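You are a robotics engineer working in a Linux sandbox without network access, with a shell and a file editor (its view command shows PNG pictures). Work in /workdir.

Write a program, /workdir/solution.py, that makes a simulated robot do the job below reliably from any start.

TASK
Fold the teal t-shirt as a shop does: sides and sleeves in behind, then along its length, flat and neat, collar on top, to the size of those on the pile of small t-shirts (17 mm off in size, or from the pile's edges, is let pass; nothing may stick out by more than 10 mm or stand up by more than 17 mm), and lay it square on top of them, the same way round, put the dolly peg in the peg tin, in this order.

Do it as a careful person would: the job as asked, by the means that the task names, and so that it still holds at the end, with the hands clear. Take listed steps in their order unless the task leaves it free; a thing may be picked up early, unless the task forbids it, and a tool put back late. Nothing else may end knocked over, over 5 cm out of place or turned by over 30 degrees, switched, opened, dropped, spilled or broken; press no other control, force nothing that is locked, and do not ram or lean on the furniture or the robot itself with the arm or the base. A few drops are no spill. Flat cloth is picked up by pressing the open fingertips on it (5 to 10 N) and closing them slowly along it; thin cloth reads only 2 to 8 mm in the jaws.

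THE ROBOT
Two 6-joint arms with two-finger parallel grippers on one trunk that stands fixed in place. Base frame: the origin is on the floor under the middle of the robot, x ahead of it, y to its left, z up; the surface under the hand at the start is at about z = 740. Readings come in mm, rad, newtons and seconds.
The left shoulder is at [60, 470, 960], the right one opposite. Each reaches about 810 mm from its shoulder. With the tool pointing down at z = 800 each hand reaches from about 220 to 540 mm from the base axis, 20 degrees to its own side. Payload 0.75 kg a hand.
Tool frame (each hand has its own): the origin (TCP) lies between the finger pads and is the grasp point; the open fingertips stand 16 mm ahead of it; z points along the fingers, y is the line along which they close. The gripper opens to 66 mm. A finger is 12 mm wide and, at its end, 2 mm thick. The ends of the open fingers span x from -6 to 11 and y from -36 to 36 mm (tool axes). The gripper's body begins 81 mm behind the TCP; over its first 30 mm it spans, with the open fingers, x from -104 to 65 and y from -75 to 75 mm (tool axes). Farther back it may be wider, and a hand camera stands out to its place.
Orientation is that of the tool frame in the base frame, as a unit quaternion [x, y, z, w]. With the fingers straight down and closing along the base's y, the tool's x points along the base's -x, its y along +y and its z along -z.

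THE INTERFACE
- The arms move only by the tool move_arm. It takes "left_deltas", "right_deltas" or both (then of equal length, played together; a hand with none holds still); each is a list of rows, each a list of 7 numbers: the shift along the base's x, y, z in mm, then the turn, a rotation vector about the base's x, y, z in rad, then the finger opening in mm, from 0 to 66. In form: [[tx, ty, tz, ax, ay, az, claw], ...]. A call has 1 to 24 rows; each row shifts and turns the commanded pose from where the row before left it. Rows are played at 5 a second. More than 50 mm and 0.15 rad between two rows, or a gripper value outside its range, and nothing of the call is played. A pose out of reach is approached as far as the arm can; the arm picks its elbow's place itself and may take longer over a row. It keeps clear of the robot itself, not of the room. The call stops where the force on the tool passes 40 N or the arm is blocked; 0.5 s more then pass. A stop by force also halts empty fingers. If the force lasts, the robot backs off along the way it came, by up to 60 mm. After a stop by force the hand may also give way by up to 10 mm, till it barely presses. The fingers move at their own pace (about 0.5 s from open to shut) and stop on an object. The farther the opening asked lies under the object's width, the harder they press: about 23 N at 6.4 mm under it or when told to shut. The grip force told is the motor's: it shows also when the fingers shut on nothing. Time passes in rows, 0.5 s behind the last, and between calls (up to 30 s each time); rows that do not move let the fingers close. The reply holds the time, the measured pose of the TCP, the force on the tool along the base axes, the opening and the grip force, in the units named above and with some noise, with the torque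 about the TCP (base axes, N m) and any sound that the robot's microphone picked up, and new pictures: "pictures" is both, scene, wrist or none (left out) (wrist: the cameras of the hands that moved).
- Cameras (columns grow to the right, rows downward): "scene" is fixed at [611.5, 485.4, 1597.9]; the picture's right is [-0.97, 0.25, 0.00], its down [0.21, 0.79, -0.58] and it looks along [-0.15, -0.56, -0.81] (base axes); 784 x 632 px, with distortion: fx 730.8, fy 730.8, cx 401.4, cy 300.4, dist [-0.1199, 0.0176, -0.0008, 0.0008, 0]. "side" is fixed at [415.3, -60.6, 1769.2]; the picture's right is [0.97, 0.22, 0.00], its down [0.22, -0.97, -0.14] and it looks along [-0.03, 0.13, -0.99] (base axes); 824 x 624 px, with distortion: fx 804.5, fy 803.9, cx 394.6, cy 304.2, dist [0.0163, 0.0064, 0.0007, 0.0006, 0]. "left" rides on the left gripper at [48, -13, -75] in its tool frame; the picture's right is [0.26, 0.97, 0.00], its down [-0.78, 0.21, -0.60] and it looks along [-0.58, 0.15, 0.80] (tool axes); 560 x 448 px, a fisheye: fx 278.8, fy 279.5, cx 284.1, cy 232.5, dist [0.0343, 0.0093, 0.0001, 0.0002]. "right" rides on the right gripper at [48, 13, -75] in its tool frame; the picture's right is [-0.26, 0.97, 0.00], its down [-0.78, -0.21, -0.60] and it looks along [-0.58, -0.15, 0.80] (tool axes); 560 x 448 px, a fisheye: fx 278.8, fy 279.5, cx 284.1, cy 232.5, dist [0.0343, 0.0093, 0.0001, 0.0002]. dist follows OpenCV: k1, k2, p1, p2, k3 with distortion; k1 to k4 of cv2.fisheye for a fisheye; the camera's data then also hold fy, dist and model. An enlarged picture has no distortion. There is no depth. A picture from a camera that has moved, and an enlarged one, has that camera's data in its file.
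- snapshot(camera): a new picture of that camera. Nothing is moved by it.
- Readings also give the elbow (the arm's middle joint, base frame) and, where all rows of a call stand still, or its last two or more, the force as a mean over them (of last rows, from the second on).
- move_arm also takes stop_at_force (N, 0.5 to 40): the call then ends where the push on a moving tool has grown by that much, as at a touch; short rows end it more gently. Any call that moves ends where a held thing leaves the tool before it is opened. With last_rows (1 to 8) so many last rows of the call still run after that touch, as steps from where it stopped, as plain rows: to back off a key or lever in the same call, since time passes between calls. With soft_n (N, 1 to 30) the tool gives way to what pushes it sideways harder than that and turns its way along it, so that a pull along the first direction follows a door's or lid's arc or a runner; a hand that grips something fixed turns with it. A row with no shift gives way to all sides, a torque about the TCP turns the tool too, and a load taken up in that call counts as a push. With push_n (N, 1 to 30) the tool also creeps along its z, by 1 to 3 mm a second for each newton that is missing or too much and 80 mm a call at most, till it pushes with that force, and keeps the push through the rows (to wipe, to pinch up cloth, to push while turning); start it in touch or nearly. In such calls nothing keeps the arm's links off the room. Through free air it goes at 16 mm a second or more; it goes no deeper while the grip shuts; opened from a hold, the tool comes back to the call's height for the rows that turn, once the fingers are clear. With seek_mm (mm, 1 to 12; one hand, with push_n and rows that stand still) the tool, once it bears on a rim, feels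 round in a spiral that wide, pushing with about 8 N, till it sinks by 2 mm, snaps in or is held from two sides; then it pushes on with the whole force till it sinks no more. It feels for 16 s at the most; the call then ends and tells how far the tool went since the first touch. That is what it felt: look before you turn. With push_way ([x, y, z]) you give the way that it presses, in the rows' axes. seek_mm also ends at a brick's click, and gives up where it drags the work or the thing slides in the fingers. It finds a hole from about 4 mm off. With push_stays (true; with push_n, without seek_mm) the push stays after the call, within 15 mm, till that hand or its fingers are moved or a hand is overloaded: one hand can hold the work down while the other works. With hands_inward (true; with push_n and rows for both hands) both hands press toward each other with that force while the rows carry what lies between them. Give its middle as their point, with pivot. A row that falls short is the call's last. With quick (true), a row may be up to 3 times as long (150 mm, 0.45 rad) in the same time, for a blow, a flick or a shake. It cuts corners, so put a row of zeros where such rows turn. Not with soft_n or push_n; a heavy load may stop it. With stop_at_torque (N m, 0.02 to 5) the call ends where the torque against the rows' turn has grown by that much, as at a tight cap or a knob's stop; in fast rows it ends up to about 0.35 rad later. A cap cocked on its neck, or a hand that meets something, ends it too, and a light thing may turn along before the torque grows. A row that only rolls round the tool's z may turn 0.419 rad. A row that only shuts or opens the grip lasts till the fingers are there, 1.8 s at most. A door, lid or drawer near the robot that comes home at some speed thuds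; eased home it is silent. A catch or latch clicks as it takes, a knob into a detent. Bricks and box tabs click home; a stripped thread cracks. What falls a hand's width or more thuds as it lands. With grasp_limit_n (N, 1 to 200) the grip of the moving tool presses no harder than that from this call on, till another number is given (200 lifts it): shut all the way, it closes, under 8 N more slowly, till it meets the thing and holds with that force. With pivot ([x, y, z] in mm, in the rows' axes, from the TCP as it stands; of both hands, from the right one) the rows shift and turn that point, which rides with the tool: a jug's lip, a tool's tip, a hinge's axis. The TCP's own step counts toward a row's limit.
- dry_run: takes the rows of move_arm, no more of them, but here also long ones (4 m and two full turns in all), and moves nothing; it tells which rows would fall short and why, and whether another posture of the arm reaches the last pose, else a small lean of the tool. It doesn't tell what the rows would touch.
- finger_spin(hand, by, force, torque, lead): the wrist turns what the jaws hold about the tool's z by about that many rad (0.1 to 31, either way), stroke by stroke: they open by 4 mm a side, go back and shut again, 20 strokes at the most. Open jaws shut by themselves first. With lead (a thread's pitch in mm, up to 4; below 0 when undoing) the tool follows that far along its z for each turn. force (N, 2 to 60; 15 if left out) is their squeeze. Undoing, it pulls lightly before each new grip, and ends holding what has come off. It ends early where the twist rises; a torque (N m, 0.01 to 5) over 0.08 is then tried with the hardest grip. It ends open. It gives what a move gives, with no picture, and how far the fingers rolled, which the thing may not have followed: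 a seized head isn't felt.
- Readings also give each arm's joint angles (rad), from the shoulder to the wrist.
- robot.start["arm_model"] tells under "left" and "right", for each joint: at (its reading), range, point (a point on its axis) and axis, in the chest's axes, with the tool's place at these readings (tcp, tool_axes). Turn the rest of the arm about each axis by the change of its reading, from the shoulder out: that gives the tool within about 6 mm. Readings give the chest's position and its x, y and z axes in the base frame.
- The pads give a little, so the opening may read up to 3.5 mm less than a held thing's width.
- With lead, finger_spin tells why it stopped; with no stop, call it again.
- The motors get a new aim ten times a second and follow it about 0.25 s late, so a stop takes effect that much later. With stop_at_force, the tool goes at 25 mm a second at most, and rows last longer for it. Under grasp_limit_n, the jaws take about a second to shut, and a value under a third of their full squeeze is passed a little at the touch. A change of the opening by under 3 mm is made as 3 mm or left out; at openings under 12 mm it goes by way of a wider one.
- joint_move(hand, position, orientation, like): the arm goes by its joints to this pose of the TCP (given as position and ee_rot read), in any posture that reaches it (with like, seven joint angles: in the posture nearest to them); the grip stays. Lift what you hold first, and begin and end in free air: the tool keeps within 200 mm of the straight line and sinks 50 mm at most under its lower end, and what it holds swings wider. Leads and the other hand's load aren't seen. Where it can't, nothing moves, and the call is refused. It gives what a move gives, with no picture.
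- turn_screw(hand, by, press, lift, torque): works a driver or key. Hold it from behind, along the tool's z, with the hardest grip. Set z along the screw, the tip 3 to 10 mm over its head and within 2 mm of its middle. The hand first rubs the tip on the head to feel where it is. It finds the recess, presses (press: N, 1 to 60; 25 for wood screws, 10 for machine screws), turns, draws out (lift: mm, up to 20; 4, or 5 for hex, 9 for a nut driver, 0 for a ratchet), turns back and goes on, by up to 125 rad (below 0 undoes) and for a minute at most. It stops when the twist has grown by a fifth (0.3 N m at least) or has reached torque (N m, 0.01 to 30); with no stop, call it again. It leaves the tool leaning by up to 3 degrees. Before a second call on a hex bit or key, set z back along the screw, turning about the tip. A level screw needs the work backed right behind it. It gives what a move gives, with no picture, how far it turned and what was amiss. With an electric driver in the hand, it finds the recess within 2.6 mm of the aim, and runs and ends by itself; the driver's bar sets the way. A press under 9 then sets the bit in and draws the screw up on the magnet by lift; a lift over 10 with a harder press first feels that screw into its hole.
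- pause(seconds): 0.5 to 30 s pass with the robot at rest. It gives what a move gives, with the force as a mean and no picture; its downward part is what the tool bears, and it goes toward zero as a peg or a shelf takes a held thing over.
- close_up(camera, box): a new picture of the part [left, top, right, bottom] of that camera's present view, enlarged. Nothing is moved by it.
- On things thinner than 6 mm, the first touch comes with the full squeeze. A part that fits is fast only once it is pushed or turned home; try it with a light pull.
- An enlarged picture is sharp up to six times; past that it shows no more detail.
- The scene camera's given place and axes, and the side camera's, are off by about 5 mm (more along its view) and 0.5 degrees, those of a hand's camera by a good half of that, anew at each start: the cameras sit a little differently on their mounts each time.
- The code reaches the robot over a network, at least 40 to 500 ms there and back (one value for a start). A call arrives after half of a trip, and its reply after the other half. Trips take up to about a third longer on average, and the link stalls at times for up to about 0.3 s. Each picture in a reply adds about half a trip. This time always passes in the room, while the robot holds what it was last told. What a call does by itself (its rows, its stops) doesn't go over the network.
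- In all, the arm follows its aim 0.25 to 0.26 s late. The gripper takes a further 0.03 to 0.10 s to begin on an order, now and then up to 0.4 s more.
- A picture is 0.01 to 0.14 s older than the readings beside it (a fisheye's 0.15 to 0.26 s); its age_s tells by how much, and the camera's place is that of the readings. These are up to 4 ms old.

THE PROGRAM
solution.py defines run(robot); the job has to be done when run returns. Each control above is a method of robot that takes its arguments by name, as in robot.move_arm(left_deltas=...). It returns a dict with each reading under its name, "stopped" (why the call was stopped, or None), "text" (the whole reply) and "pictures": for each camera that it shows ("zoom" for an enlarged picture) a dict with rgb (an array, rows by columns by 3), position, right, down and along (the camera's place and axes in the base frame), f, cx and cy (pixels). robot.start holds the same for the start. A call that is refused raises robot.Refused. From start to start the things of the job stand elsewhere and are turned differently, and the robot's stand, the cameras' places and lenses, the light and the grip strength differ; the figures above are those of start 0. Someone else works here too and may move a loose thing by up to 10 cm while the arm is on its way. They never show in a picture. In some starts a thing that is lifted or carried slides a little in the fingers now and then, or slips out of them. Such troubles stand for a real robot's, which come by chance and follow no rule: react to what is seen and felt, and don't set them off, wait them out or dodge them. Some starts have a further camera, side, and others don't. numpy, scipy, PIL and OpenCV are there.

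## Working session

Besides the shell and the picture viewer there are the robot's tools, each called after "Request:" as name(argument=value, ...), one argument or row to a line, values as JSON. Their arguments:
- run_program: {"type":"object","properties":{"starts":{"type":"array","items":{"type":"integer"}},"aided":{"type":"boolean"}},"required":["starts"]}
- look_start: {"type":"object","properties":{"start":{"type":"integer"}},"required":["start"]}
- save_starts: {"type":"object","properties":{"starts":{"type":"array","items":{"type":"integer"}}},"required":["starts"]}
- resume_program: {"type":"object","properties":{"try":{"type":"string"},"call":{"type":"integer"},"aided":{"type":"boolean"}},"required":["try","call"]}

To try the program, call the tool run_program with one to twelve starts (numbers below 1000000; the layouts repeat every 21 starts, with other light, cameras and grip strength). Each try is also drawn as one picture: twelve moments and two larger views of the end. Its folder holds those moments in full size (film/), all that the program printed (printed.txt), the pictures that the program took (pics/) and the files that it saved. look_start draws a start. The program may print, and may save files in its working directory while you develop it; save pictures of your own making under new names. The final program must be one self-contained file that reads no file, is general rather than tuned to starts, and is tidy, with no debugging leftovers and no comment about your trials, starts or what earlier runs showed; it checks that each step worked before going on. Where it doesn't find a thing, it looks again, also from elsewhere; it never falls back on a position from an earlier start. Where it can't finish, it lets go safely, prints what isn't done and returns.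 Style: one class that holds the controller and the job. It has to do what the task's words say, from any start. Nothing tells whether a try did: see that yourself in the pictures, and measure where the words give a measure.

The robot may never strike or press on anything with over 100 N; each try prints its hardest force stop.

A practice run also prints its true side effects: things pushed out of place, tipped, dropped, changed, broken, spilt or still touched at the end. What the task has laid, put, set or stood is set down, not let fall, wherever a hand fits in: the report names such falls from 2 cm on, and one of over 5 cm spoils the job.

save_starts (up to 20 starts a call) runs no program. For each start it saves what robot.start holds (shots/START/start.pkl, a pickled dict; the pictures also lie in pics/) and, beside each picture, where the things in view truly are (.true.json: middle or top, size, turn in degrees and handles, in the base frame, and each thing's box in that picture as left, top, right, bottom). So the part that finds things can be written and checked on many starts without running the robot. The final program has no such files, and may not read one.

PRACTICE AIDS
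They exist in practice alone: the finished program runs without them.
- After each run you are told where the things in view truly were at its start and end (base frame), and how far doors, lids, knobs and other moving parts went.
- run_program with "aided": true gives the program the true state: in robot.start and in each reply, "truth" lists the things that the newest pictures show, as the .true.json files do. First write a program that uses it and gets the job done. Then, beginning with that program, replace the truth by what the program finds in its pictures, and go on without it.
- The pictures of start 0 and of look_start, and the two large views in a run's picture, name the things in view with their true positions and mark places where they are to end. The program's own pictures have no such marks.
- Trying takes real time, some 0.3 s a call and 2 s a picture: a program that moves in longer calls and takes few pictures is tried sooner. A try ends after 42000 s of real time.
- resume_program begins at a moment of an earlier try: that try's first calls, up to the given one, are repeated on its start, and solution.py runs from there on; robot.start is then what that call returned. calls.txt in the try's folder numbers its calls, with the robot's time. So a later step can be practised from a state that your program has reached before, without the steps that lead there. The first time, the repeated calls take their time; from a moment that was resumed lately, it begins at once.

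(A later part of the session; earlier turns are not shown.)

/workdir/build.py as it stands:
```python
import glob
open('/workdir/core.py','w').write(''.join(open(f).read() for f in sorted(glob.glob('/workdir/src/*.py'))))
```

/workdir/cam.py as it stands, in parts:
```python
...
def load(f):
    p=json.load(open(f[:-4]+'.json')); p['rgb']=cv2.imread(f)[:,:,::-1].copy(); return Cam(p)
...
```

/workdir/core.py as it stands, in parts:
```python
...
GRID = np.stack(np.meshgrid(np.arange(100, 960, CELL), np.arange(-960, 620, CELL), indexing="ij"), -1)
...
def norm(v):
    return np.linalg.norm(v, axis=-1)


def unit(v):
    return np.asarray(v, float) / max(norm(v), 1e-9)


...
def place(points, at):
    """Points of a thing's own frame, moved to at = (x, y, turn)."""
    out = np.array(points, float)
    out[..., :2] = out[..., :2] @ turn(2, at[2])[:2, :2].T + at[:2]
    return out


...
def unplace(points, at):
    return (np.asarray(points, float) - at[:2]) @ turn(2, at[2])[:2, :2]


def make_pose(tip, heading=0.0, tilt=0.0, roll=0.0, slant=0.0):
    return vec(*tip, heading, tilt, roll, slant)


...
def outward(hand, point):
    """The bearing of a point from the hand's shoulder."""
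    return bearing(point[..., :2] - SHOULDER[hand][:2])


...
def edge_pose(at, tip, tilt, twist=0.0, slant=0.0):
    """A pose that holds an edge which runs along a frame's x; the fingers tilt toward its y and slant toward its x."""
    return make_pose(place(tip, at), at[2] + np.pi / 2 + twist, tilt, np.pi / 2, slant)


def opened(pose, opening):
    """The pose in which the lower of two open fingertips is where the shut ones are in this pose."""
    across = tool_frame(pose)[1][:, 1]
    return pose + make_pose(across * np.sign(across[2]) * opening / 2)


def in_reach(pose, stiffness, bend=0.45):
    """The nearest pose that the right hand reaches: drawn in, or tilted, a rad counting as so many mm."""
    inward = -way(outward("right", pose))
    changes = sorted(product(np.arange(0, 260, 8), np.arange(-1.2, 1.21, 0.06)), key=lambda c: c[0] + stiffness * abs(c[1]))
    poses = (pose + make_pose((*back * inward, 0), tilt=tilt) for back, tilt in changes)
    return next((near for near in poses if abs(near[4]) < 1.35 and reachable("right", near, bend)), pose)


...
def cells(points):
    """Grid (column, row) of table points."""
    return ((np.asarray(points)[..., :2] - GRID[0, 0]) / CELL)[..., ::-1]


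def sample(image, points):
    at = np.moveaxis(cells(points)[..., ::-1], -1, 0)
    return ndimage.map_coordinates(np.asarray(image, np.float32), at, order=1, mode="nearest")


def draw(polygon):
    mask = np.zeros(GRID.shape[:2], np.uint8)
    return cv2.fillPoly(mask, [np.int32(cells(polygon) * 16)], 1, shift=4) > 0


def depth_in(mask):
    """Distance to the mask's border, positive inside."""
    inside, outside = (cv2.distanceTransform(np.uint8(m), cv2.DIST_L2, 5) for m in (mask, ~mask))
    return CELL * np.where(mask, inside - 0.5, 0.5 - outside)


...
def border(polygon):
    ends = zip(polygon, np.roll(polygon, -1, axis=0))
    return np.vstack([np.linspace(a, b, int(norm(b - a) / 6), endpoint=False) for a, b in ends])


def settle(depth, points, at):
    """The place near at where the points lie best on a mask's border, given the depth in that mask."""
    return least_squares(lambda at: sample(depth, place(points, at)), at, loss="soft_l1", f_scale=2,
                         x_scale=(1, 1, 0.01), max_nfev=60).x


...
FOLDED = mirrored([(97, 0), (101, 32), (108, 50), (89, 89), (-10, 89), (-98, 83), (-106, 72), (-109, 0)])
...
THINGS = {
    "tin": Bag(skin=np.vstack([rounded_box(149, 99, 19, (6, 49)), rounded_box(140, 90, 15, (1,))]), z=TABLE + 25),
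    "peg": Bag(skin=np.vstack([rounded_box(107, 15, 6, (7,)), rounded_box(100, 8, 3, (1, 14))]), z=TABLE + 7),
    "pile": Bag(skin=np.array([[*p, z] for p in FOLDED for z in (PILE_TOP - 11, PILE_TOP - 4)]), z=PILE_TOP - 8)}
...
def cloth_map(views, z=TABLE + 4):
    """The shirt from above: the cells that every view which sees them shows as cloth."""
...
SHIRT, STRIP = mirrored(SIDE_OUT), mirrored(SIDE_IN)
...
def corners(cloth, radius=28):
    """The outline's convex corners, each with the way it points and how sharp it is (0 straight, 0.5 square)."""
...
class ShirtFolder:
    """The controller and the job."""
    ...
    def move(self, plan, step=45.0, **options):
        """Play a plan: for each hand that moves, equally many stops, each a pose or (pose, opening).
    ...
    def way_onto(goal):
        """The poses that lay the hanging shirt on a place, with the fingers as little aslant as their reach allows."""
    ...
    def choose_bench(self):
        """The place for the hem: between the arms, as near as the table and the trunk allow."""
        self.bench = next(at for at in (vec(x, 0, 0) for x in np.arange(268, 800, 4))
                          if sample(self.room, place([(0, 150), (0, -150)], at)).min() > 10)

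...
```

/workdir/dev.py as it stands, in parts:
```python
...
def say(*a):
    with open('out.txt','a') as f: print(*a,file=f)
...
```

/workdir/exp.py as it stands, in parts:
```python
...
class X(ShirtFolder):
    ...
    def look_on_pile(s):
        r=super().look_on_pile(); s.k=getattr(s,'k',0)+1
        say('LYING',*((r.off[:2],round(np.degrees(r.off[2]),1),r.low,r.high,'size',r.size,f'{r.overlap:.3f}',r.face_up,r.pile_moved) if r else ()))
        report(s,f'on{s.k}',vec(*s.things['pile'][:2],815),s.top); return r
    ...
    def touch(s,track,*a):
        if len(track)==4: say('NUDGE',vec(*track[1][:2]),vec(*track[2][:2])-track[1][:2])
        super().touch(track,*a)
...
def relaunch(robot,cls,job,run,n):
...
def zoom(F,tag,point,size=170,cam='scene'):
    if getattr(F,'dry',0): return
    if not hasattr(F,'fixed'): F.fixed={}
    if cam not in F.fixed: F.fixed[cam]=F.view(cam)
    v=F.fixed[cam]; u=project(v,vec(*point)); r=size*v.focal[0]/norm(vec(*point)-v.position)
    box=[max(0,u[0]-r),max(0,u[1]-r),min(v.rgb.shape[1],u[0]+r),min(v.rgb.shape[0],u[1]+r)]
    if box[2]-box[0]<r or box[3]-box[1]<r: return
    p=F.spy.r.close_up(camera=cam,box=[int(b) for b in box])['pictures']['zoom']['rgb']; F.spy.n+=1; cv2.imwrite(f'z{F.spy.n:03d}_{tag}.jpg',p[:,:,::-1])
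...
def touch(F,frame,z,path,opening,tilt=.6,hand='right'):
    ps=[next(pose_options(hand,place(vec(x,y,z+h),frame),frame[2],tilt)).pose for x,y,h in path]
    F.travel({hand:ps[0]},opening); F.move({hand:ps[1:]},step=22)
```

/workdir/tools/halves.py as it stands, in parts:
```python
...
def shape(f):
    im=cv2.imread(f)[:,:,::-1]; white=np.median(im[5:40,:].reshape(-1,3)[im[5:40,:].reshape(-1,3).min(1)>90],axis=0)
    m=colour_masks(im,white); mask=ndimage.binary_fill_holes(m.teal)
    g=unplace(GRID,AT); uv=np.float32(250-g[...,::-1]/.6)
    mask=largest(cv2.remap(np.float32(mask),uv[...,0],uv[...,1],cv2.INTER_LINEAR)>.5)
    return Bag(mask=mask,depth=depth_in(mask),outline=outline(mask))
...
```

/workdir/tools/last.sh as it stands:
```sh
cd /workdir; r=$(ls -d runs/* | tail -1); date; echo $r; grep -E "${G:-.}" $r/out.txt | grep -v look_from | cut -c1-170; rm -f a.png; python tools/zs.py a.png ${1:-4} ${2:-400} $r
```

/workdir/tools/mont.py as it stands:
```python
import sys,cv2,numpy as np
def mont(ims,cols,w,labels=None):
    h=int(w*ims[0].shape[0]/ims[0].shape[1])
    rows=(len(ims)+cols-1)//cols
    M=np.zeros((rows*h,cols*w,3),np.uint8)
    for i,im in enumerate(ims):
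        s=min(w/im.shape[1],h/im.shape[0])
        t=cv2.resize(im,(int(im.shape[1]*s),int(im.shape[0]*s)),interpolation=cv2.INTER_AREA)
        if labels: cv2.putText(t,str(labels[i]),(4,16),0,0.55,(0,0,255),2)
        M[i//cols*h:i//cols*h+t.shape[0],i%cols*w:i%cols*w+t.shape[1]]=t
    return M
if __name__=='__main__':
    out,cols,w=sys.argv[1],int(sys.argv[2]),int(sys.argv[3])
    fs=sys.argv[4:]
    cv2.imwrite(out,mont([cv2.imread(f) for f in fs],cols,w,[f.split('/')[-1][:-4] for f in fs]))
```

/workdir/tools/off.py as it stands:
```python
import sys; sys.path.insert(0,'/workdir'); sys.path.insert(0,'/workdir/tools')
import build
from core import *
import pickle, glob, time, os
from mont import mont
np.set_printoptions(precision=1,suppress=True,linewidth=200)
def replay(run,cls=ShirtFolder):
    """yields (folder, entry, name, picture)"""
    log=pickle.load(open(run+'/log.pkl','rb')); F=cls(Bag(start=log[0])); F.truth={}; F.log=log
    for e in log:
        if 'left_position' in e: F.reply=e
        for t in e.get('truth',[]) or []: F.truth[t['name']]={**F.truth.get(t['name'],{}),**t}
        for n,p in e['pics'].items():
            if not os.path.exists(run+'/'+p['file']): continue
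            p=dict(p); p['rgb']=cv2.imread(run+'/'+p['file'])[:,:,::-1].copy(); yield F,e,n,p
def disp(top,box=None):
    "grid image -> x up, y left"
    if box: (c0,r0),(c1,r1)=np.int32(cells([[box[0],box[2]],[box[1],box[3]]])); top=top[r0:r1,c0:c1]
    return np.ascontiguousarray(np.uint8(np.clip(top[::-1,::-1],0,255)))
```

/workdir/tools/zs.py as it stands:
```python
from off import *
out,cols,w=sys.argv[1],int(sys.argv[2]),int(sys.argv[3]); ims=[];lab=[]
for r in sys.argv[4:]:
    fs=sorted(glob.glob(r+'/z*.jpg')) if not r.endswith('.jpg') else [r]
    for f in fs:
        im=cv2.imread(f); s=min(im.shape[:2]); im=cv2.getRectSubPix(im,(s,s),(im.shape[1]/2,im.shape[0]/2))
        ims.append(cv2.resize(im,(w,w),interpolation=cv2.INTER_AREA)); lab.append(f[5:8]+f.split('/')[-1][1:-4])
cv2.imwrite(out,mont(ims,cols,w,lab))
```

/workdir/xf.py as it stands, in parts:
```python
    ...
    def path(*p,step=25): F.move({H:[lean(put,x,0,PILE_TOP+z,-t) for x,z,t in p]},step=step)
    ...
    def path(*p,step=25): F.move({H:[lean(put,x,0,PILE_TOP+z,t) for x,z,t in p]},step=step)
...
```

```bash
cd /workdir && ls -d runs/03[0-9]* | tr '\n' ' '; ls runs/039*/z* | tr '\n' ' '; for d in runs/03[0-9]*; do grep -E "^(REPORT|PARAM|WAY)" $d/out.txt 2>/dev/null | grep -v folded | head -2 | cut -c1-150 | sed "s|^|${d:5} |"; done
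```

```text
runs/030_start89 runs/031_start89 runs/032_start89 runs/033_start89 runs/034_start89 runs/035_start89 runs/036_start89 runs/037_start89 runs/038_start89 runs/039_start89 runs/039_start89/z164_hang.jpg runs/039_start89/z167_swept.jpg runs/039_start89/z173_laid.jpg runs/039_start89/z178_nudged.jpg runs/039_start89/z183_nudged.jpg 030_start89 REPORT laid com [-3. -2.] neck [93. -9.] [[-87, -77], [89, -102], [89, 64], [-104, 75]] z 16.0 47.0 slab [519.0, -666.0] -69.0
031_start89 REPORT laid com [11. -8.] neck [100.  -8.] [[-71, -87], [117, -114], [94, 77], [-101, 64]] z 15.0 44.0 slab [519.0, -666.0] -69.0
031_start89 REPORT nudged com [ 7. -4.] neck [90. -1.] [[-73, -88], [120, -86], [92, 77], [-102, 65]] z 15.0 49.0 slab [519.0, -666.0] -69.0
032_start89 REPORT laid com [-9. 32.] neck [95.  5.] [[-112, -26], [110, -51], [64, 99], [-103, 90]] z 17.0 56.0 slab [518.0, -665.0] -69.0
033_start89 REPORT laid com [-14.  43.] neck [79. 27.] [[-107, -12], [106, -26], [88, 99], [-106, 126]] z 19.0 52.0 slab [535.0, -704.0] -68.0
034_start89 REPORT laid com [-7. -6.] neck [92. -8.] [[-95, -87], [101, -97], [86, 68], [-108, 57]] z 16.0 43.0 slab [517.0, -660.0] -71.0
035_start89 REPORT laid com [-3.  1.] neck [101. -26.] [[-92, -75], [107, -89], [93, 44], [-79, 89]] z 17.0 52.0 slab [518.0, -666.0] -69.0
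035_start89 REPORT nudged com [-3.  7.] neck [102. -17.] [[-98, -64], [109, -82], [100, 51], [-79, 102]] z 15.0 47.0 slab [518.0, -666.0] -69.0
036_start89 REPORT laid com [-14.   3.] neck [ 85. -16.] [[-104, -67], [71, -99], [90, 67], [-106, 83]] z 17.0 51.0 slab [518.0, -666.0] -69.0
037_start89 REPORT laid com [ -6. -29.] neck [ 60. -24.] [[-85, -119], [86, -139], [88, 51], [-96, 67]] z 4.0 42.0 slab [517.0, -661.0] -70.0
037_start89 REPORT nudged com [  2. -11.] neck [67. 23.] [[-55, -119], [121, -93], [81, 90], [-103, 64]] z 8.0 52.0 slab [517.0, -661.0] -70.0
038_start89 REPORT laid com [-10.   2.] neck [ 91. -11.] [[-103, -66], [109, -63], [92, 68], [-107, 79]] z 21.0 53.0 slab [518.0, -661.0] -70.0
039_start89 REPORT laid com [-4.  5.] neck [ 94. -12.] [[-99, -62], [96, -90], [91, 69], [-106, 75]] z 17.0 49.0 slab [518.0, -666.0] -69.0
039_start89 REPORT nudged com [-6. -5.] neck [ 94. -10.] [[-98, -80], [109, -81], [81, 72], [-116, 54]] z 15.0 42.0 slab [518.0, -666.0] -69.0
```

```bash
cd /workdir && rm -f a.png; python tools/zs.py a.png 6 300 $(for s in 105 107 108 111 114 115; do ls runs/040_start$s/z*_hang.jpg; done) $(for s in 105 107 108 111 114 115; do ls runs/040_start$s/z*_swept.jpg; done) $(for s in 121 122 123 124 125 125; do ls runs/040_start$s/z*_hang.jpg; done) $(for s in 121 122 123 124 125 125; do ls runs/040_start$s/z*_swept.jpg; done); sed -n 120,132p runs/040_start105/out.txt | cut -c1-150
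```

```text
#163 look_from/travel t=343.4 real=3 r:[ 484.  -17. 1032.] t0.5 e=[-3.  1.  0.] Fz=-5 g=66.1
REPORT folded com [-18.  -4.] neck [100.  -4.] [[-110, -90], [86, -95], [99, 80], [-104, 90]] z 13.0 60.0 slab [521.0, -539.0] -58.0
TIPS [[64, -25, 13], [45, 75, 35], [-25, 39, 14], [22, -58, 15]]
#166 scoop/travel t=347.7 real=3 r:[451. -70. 944.] t0.9 e=[ 33.  40. 150.] Fz=-1 g=62.1
#167 scoop/travel t=351.2 real=2 r:[ 419. -112.  793.] t0.9 e=[ 0. -2. -2.] Fz=3 g=62.1
#168 stack/scoop t=352.6 real=1 r:[ 420. -111.  768.] t0.9 e=[ 1. -1.  2.] Fz=11 g=61.5
#169 stack/scoop t=355.2 real=54 r:[506. -64. 768.] t0.9 e=[ 0. -1. -2.] Fz=4 g=62.1
#170 stack/scoop t=357.6 real=86 r:[509. -68. 751.] t0.8 e=[3. 5. 6.] Fz=10 g=8.4
#171 fold_and_stack/stack t=361.6 real=181 r:[ 416. -107. 1011.] t0.0 e=[ 2. -2. -1.] Fz=-5 g=8.1
#174 fold_and_stack/stack t=364.2 real=82 r:[ 490. -357. 1017.] t-0.2 e=[5. 3. 1.] Fz=3 g=7.8
#175 fold_and_stack/stack t=366.8 real=134 r:[ 613. -625.  972.] t-0.2 e=[-0. -1. -2.] Fz=-5 g=7.8
#177 fold_and_stack/stack t=370.9 real=183 r:[ 518. -484.  815.] t-1.2 e=[-0. -1. -0.] Fz=5 g=7.8
#178 fold_and_stack/stack t=373.3 real=81 r:[ 482. -444.  915.] t-1.2 e=[ 0. -2. -3.] Fz=-5 g=35.7ls: cannot access 'runs/040_start107/z*_swept.jpg': No such file or directory
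ls: cannot access 'runs/040_start108/z*_swept.jpg': No such file or directory
ls: cannot access 'runs/040_start114/z*_swept.jpg': No such file or directory
ls: cannot access 'runs/040_start122/z*_swept.jpg': No such file or directory
ls: cannot access 'runs/040_start123/z*_swept.jpg': No such file or directory
ls: cannot access 'runs/040_start125/z*_swept.jpg': No such file or directory
ls: cannot access 'runs/040_start125/z*_swept.jpg': No such file or directory
```

View /workdir/a.png

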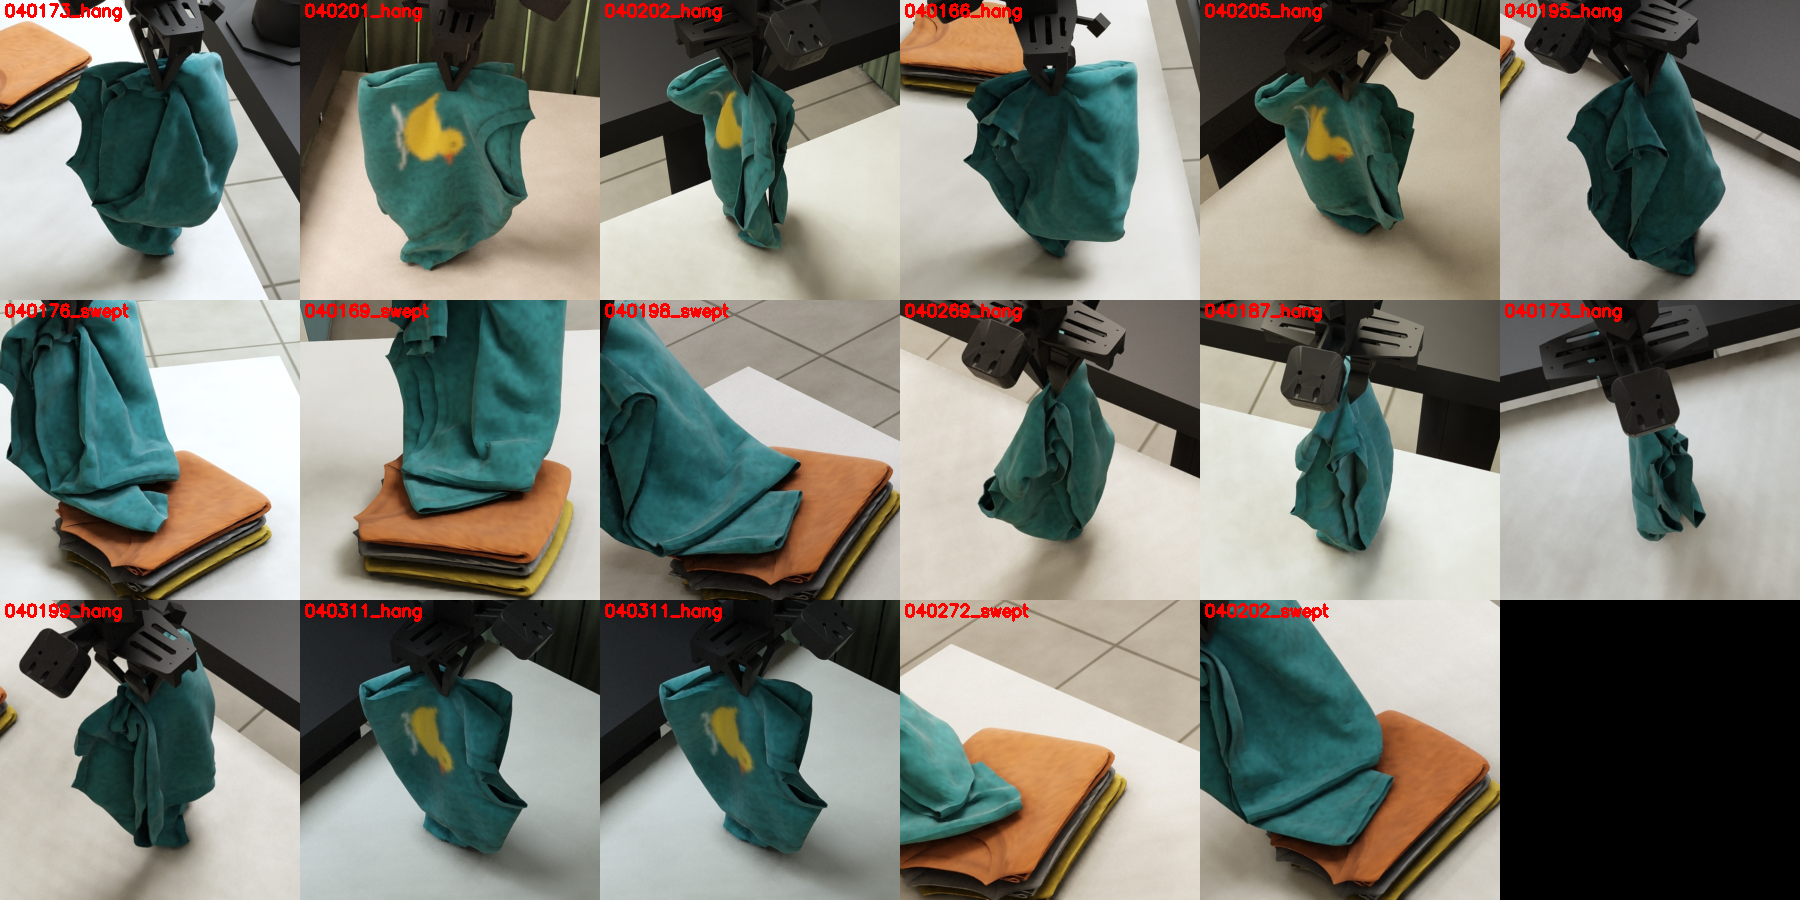

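```bash
cd /workdir && cat > xs.py <<'EOF'
from exp import *
QUAD=np.array([(1,1),(1,-1),(-1,-1),(-1,1)],float)
def corner_offsets(cloth,at,pile):
    pts=border(FOLDED); out=[]
    for end in(1,-1):
        mid=vec(55*end,0); a=settle(cloth.depth,pts[pts[:,0]*end>15]-mid,vec(*place(mid,at),at[2]))
        out+=[unplace(place(q*vec(90,80)-mid,a),pile)-q*vec(90,80) for q in QUAD if q[0]==end]
    return np.array(out)
def look(F):
    r=F.look_on_pile(); c=cloth_map([F.top],PILE_TOP+14); p=F.things['pile']
    r.corners=corner_offsets(c,vec(*place(r.off[:2],p),p[2]+r.off[2]),p); say('CORNERS',r.corners.round().astype(int).tolist()); return r
def lay_on(F,dx,approach,sweep,back):
    core.SWEEP,core.LAY_BACK=sweep,back; pile=F.things['pile']
    goal=vec(*place(vec(dx,0),pile),pile[2]); path=F.way_onto(goal); x,y,z,*an=approach
    F.move({'right':[in_reach(edge_pose(goal,(x,y,PILE_TOP+z),*an,path.slant),200)]},48)
    F.move({'right':path.sweep},35); zoom(F,'swept',vec(*pile[:2],865),170)
    F.move({'right':path.back[:2]},25); zoom(F,'back',vec(*pile[:2],845),170); F.move({'right':path.back[2:]},25)
    end=opened(path.back[-1],28)
    out=[in_reach(end+make_pose(place(s,vec(0,0,pile[2]))),30,.3) for s in((-8,SCOOP+16,12),(-8,SCOOP+22,90))]
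    F.move({'right':[(end,36),*out]},step=22)
def smooth(F,n,z=3,gain=1.3):
    pile=F.things['pile']
    for i in range(n+1):
        r=look(F); d=r.corners-QUAD*(QUAD*r.corners).mean(0)
        out=np.maximum(-d*QUAD,0); k=norm(out).argmax()
        if i==n or norm(out[k])<6: break
        push=out[k]*QUAD[k]*.6-.4*d[k]; L=min(gain*norm(push)+12,50); end=QUAD[k]*vec(62,50)+unit(push)*min(L/2,20); p=end-L*unit(push)
        F.touch([(*p,53),(*p,z),(*end,z),(*end,60)],24,outward('right',pile),CAMERA_DOWN)
def pat(F,pts,z=9,op=60,a=-np.pi/2):
    F.touch([(*p,h) for p in pts for h in(50,z,50)],op,F.things['pile'][2]+a); look(F)
EOF
cat > solution.py <<'EOF'
import sys; sys.path.insert(0,'/workdir')
from xs import *
def job(F):
    lay_on(F,15,(-10,170,214,-.2,0),[(-18,-60,204,-.2,.1),(-20,-122,172,-.2,.1)],
      [(-10,-104,130,-.4,.1),(0,-45,99,-.9,.03),(0,20,58,-1.2,-.04),(0,59,15,-1.25,-.06),(0,49,13,-1.25,-.06)])
    smooth(F,3)
    pat(F,PATS)
    pat(F,[(x,y) for y in(-72,-35,0,35,72) for x in(-30,45)])
def run(robot): relaunch(robot,X,job,'040_start105',173)
EOF
```

```text
(no output)
```

Request:
resume_program(
  try="040_start105",
  call=173,
  aided=true,
)

```text
start 105: the program ran to its end; ended at 468 s after 42 calls; force stops 0; side effects: none; picture: runs/041_start105/film.png
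truly, at the start (base frame, mm): teal t-shirt middle [537.0, -149.0, 766.0], its own corners (two of the hem, then the upper outer ends) [[555.0, -156.0, 741.0], [524.0, -97.0, 741.0], [503.0, -60.0, 745.0], [600.0, -225.0, 741.0]], the middle of its top edge [542.0, -34.0, 741.0], 24% lying open; dolly peg middle [365.0, -16.0, 747.0], turned -144.0 degrees; peg tin top [659.0, 114.0, 744.0], turned -96.0 degrees; peg tin middle [659.0, 114.0, 765.0], turned -96.0 degrees
truly, at the end (base frame, mm): teal t-shirt middle [513.0, -542.0, 816.0], its own corners (two of the hem, then the upper outer ends) [[575.0, -483.0, 810.0], [593.0, -569.0, 812.0], [500.0, -490.0, 803.0], [525.0, -479.0, 812.0]], the middle of its top edge [612.0, -494.0, 804.0], 26% lying open; dolly peg middle [520.0, 338.0, 747.0], turned -90.0 degrees; peg tin top [754.0, 276.0, 744.0], turned -136.0 degrees; folded orange t-shirt middle [521.0, -539.0, 792.0], turned -58.0 degrees; folded grey t-shirt middle [530.0, -539.0, 771.0], turned -57.0 degrees; folded yellow t-shirt middle [522.0, -538.0, 750.0], turned -60.0 degrees
```

```bash
cd /workdir && G='^(LYING|REPORT|CORN|NUDGE|Trace|.*Error)|!!' bash tools/last.sh 4 420
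```

```text
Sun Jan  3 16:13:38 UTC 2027
runs/041_start105
LYING [ 0. -1.] -3.2 [-108.8  -94.8] [104.7  88.5] size [207.8 180.9] 0.880 True False
REPORT on1 com [-10.   1.] neck [ 92. -21.] [[-106, -71], [88, -88], [98, 76], [-96, 71]] z 19.0 58.0 slab [521.0, -539.0] -58.0
CORNERS [[4, -10], [-20, -8], [-1, 3], [13, 3]]
NUDGE [ 47.5 -53.9] [29.   7.8]
LYING [ 6.1 -2.8] -0.3 [-100.9  -91.9] [112.4  86.8] size [212.8 178.5] 0.898 True False
REPORT on2 com [-5.  1.] neck [106. -14.] [[-98, -76], [115, -71], [104, 73], [-96, 68]] z 17.0 48.0 slab [521.0, -539.0] -58.0
CORNERS [[6, -5], [-1, -4], [7, -4], [11, -4]]
NUDGE [-51.7  45.1] [-20.6   9.9]
LYING [1.5 0. ] 0.8 [-104.7  -89.1] [106.4  89.9] size [211.3 179.3] 0.926 True False
REPORT on3 com [-9.  3.] neck [100.  -7.] [[-101, -77], [114, -61], [94, 86], [-99, 74]] z 16.0 49.0 slab [521.0, -539.0] -58.0
CORNERS [[2, 0], [-5, 0], [3, -2], [4, -2]]
LYING [2.  0.4] 0.8 [-104.7  -89.7] [108.1  89.9] size [213.2 180.1] 0.934 True False
REPORT on4 com [-9.  2.] neck [101.  -9.] [[-102, -79], [113, -64], [94, 86], [-100, 74]] z 15.0 43.0 slab [521.0, -539.0] -58.0
CORNERS [[3, -1], [-5, -1], [4, -2], [4, -2]]
LYING [ 1.6 -1.3] 0.6 [-105.2  -91.4] [108.5  88.8] size [213.9 180.3] 0.933 True False
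REPORT on5 com [-8.  2.] neck [101. -10.] [[-103, -80], [112, -65], [95, 86], [-100, 74]] z 14.0 39.0 slab [521.0, -539.0] -58.0
CORNERS [[5, -3], [-7, -3], [4, -4], [2, -4]]
```

View /workdir/a.png

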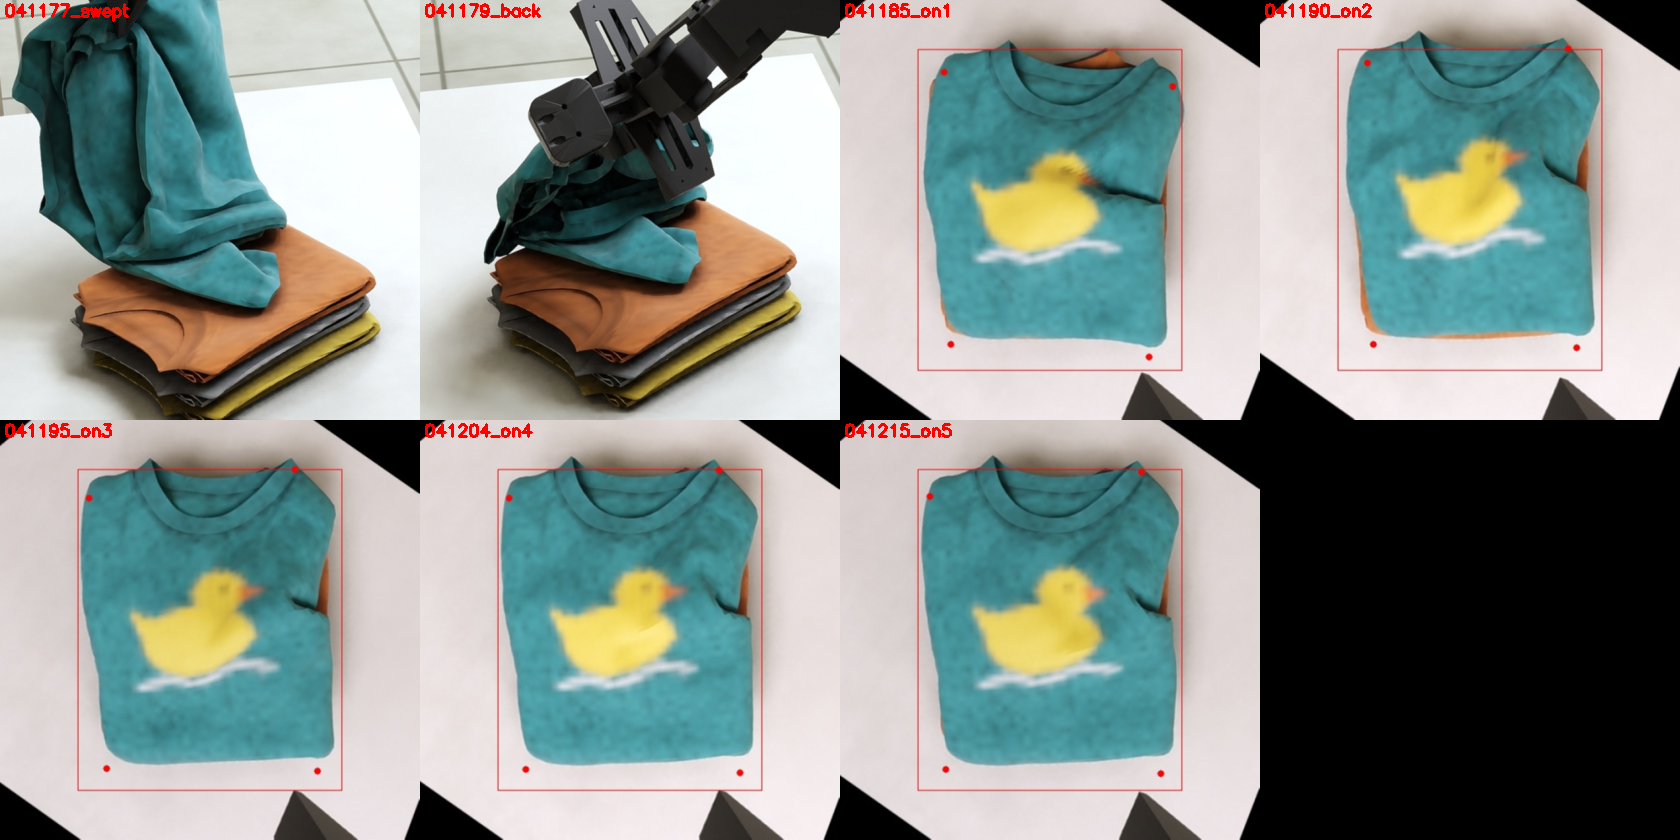

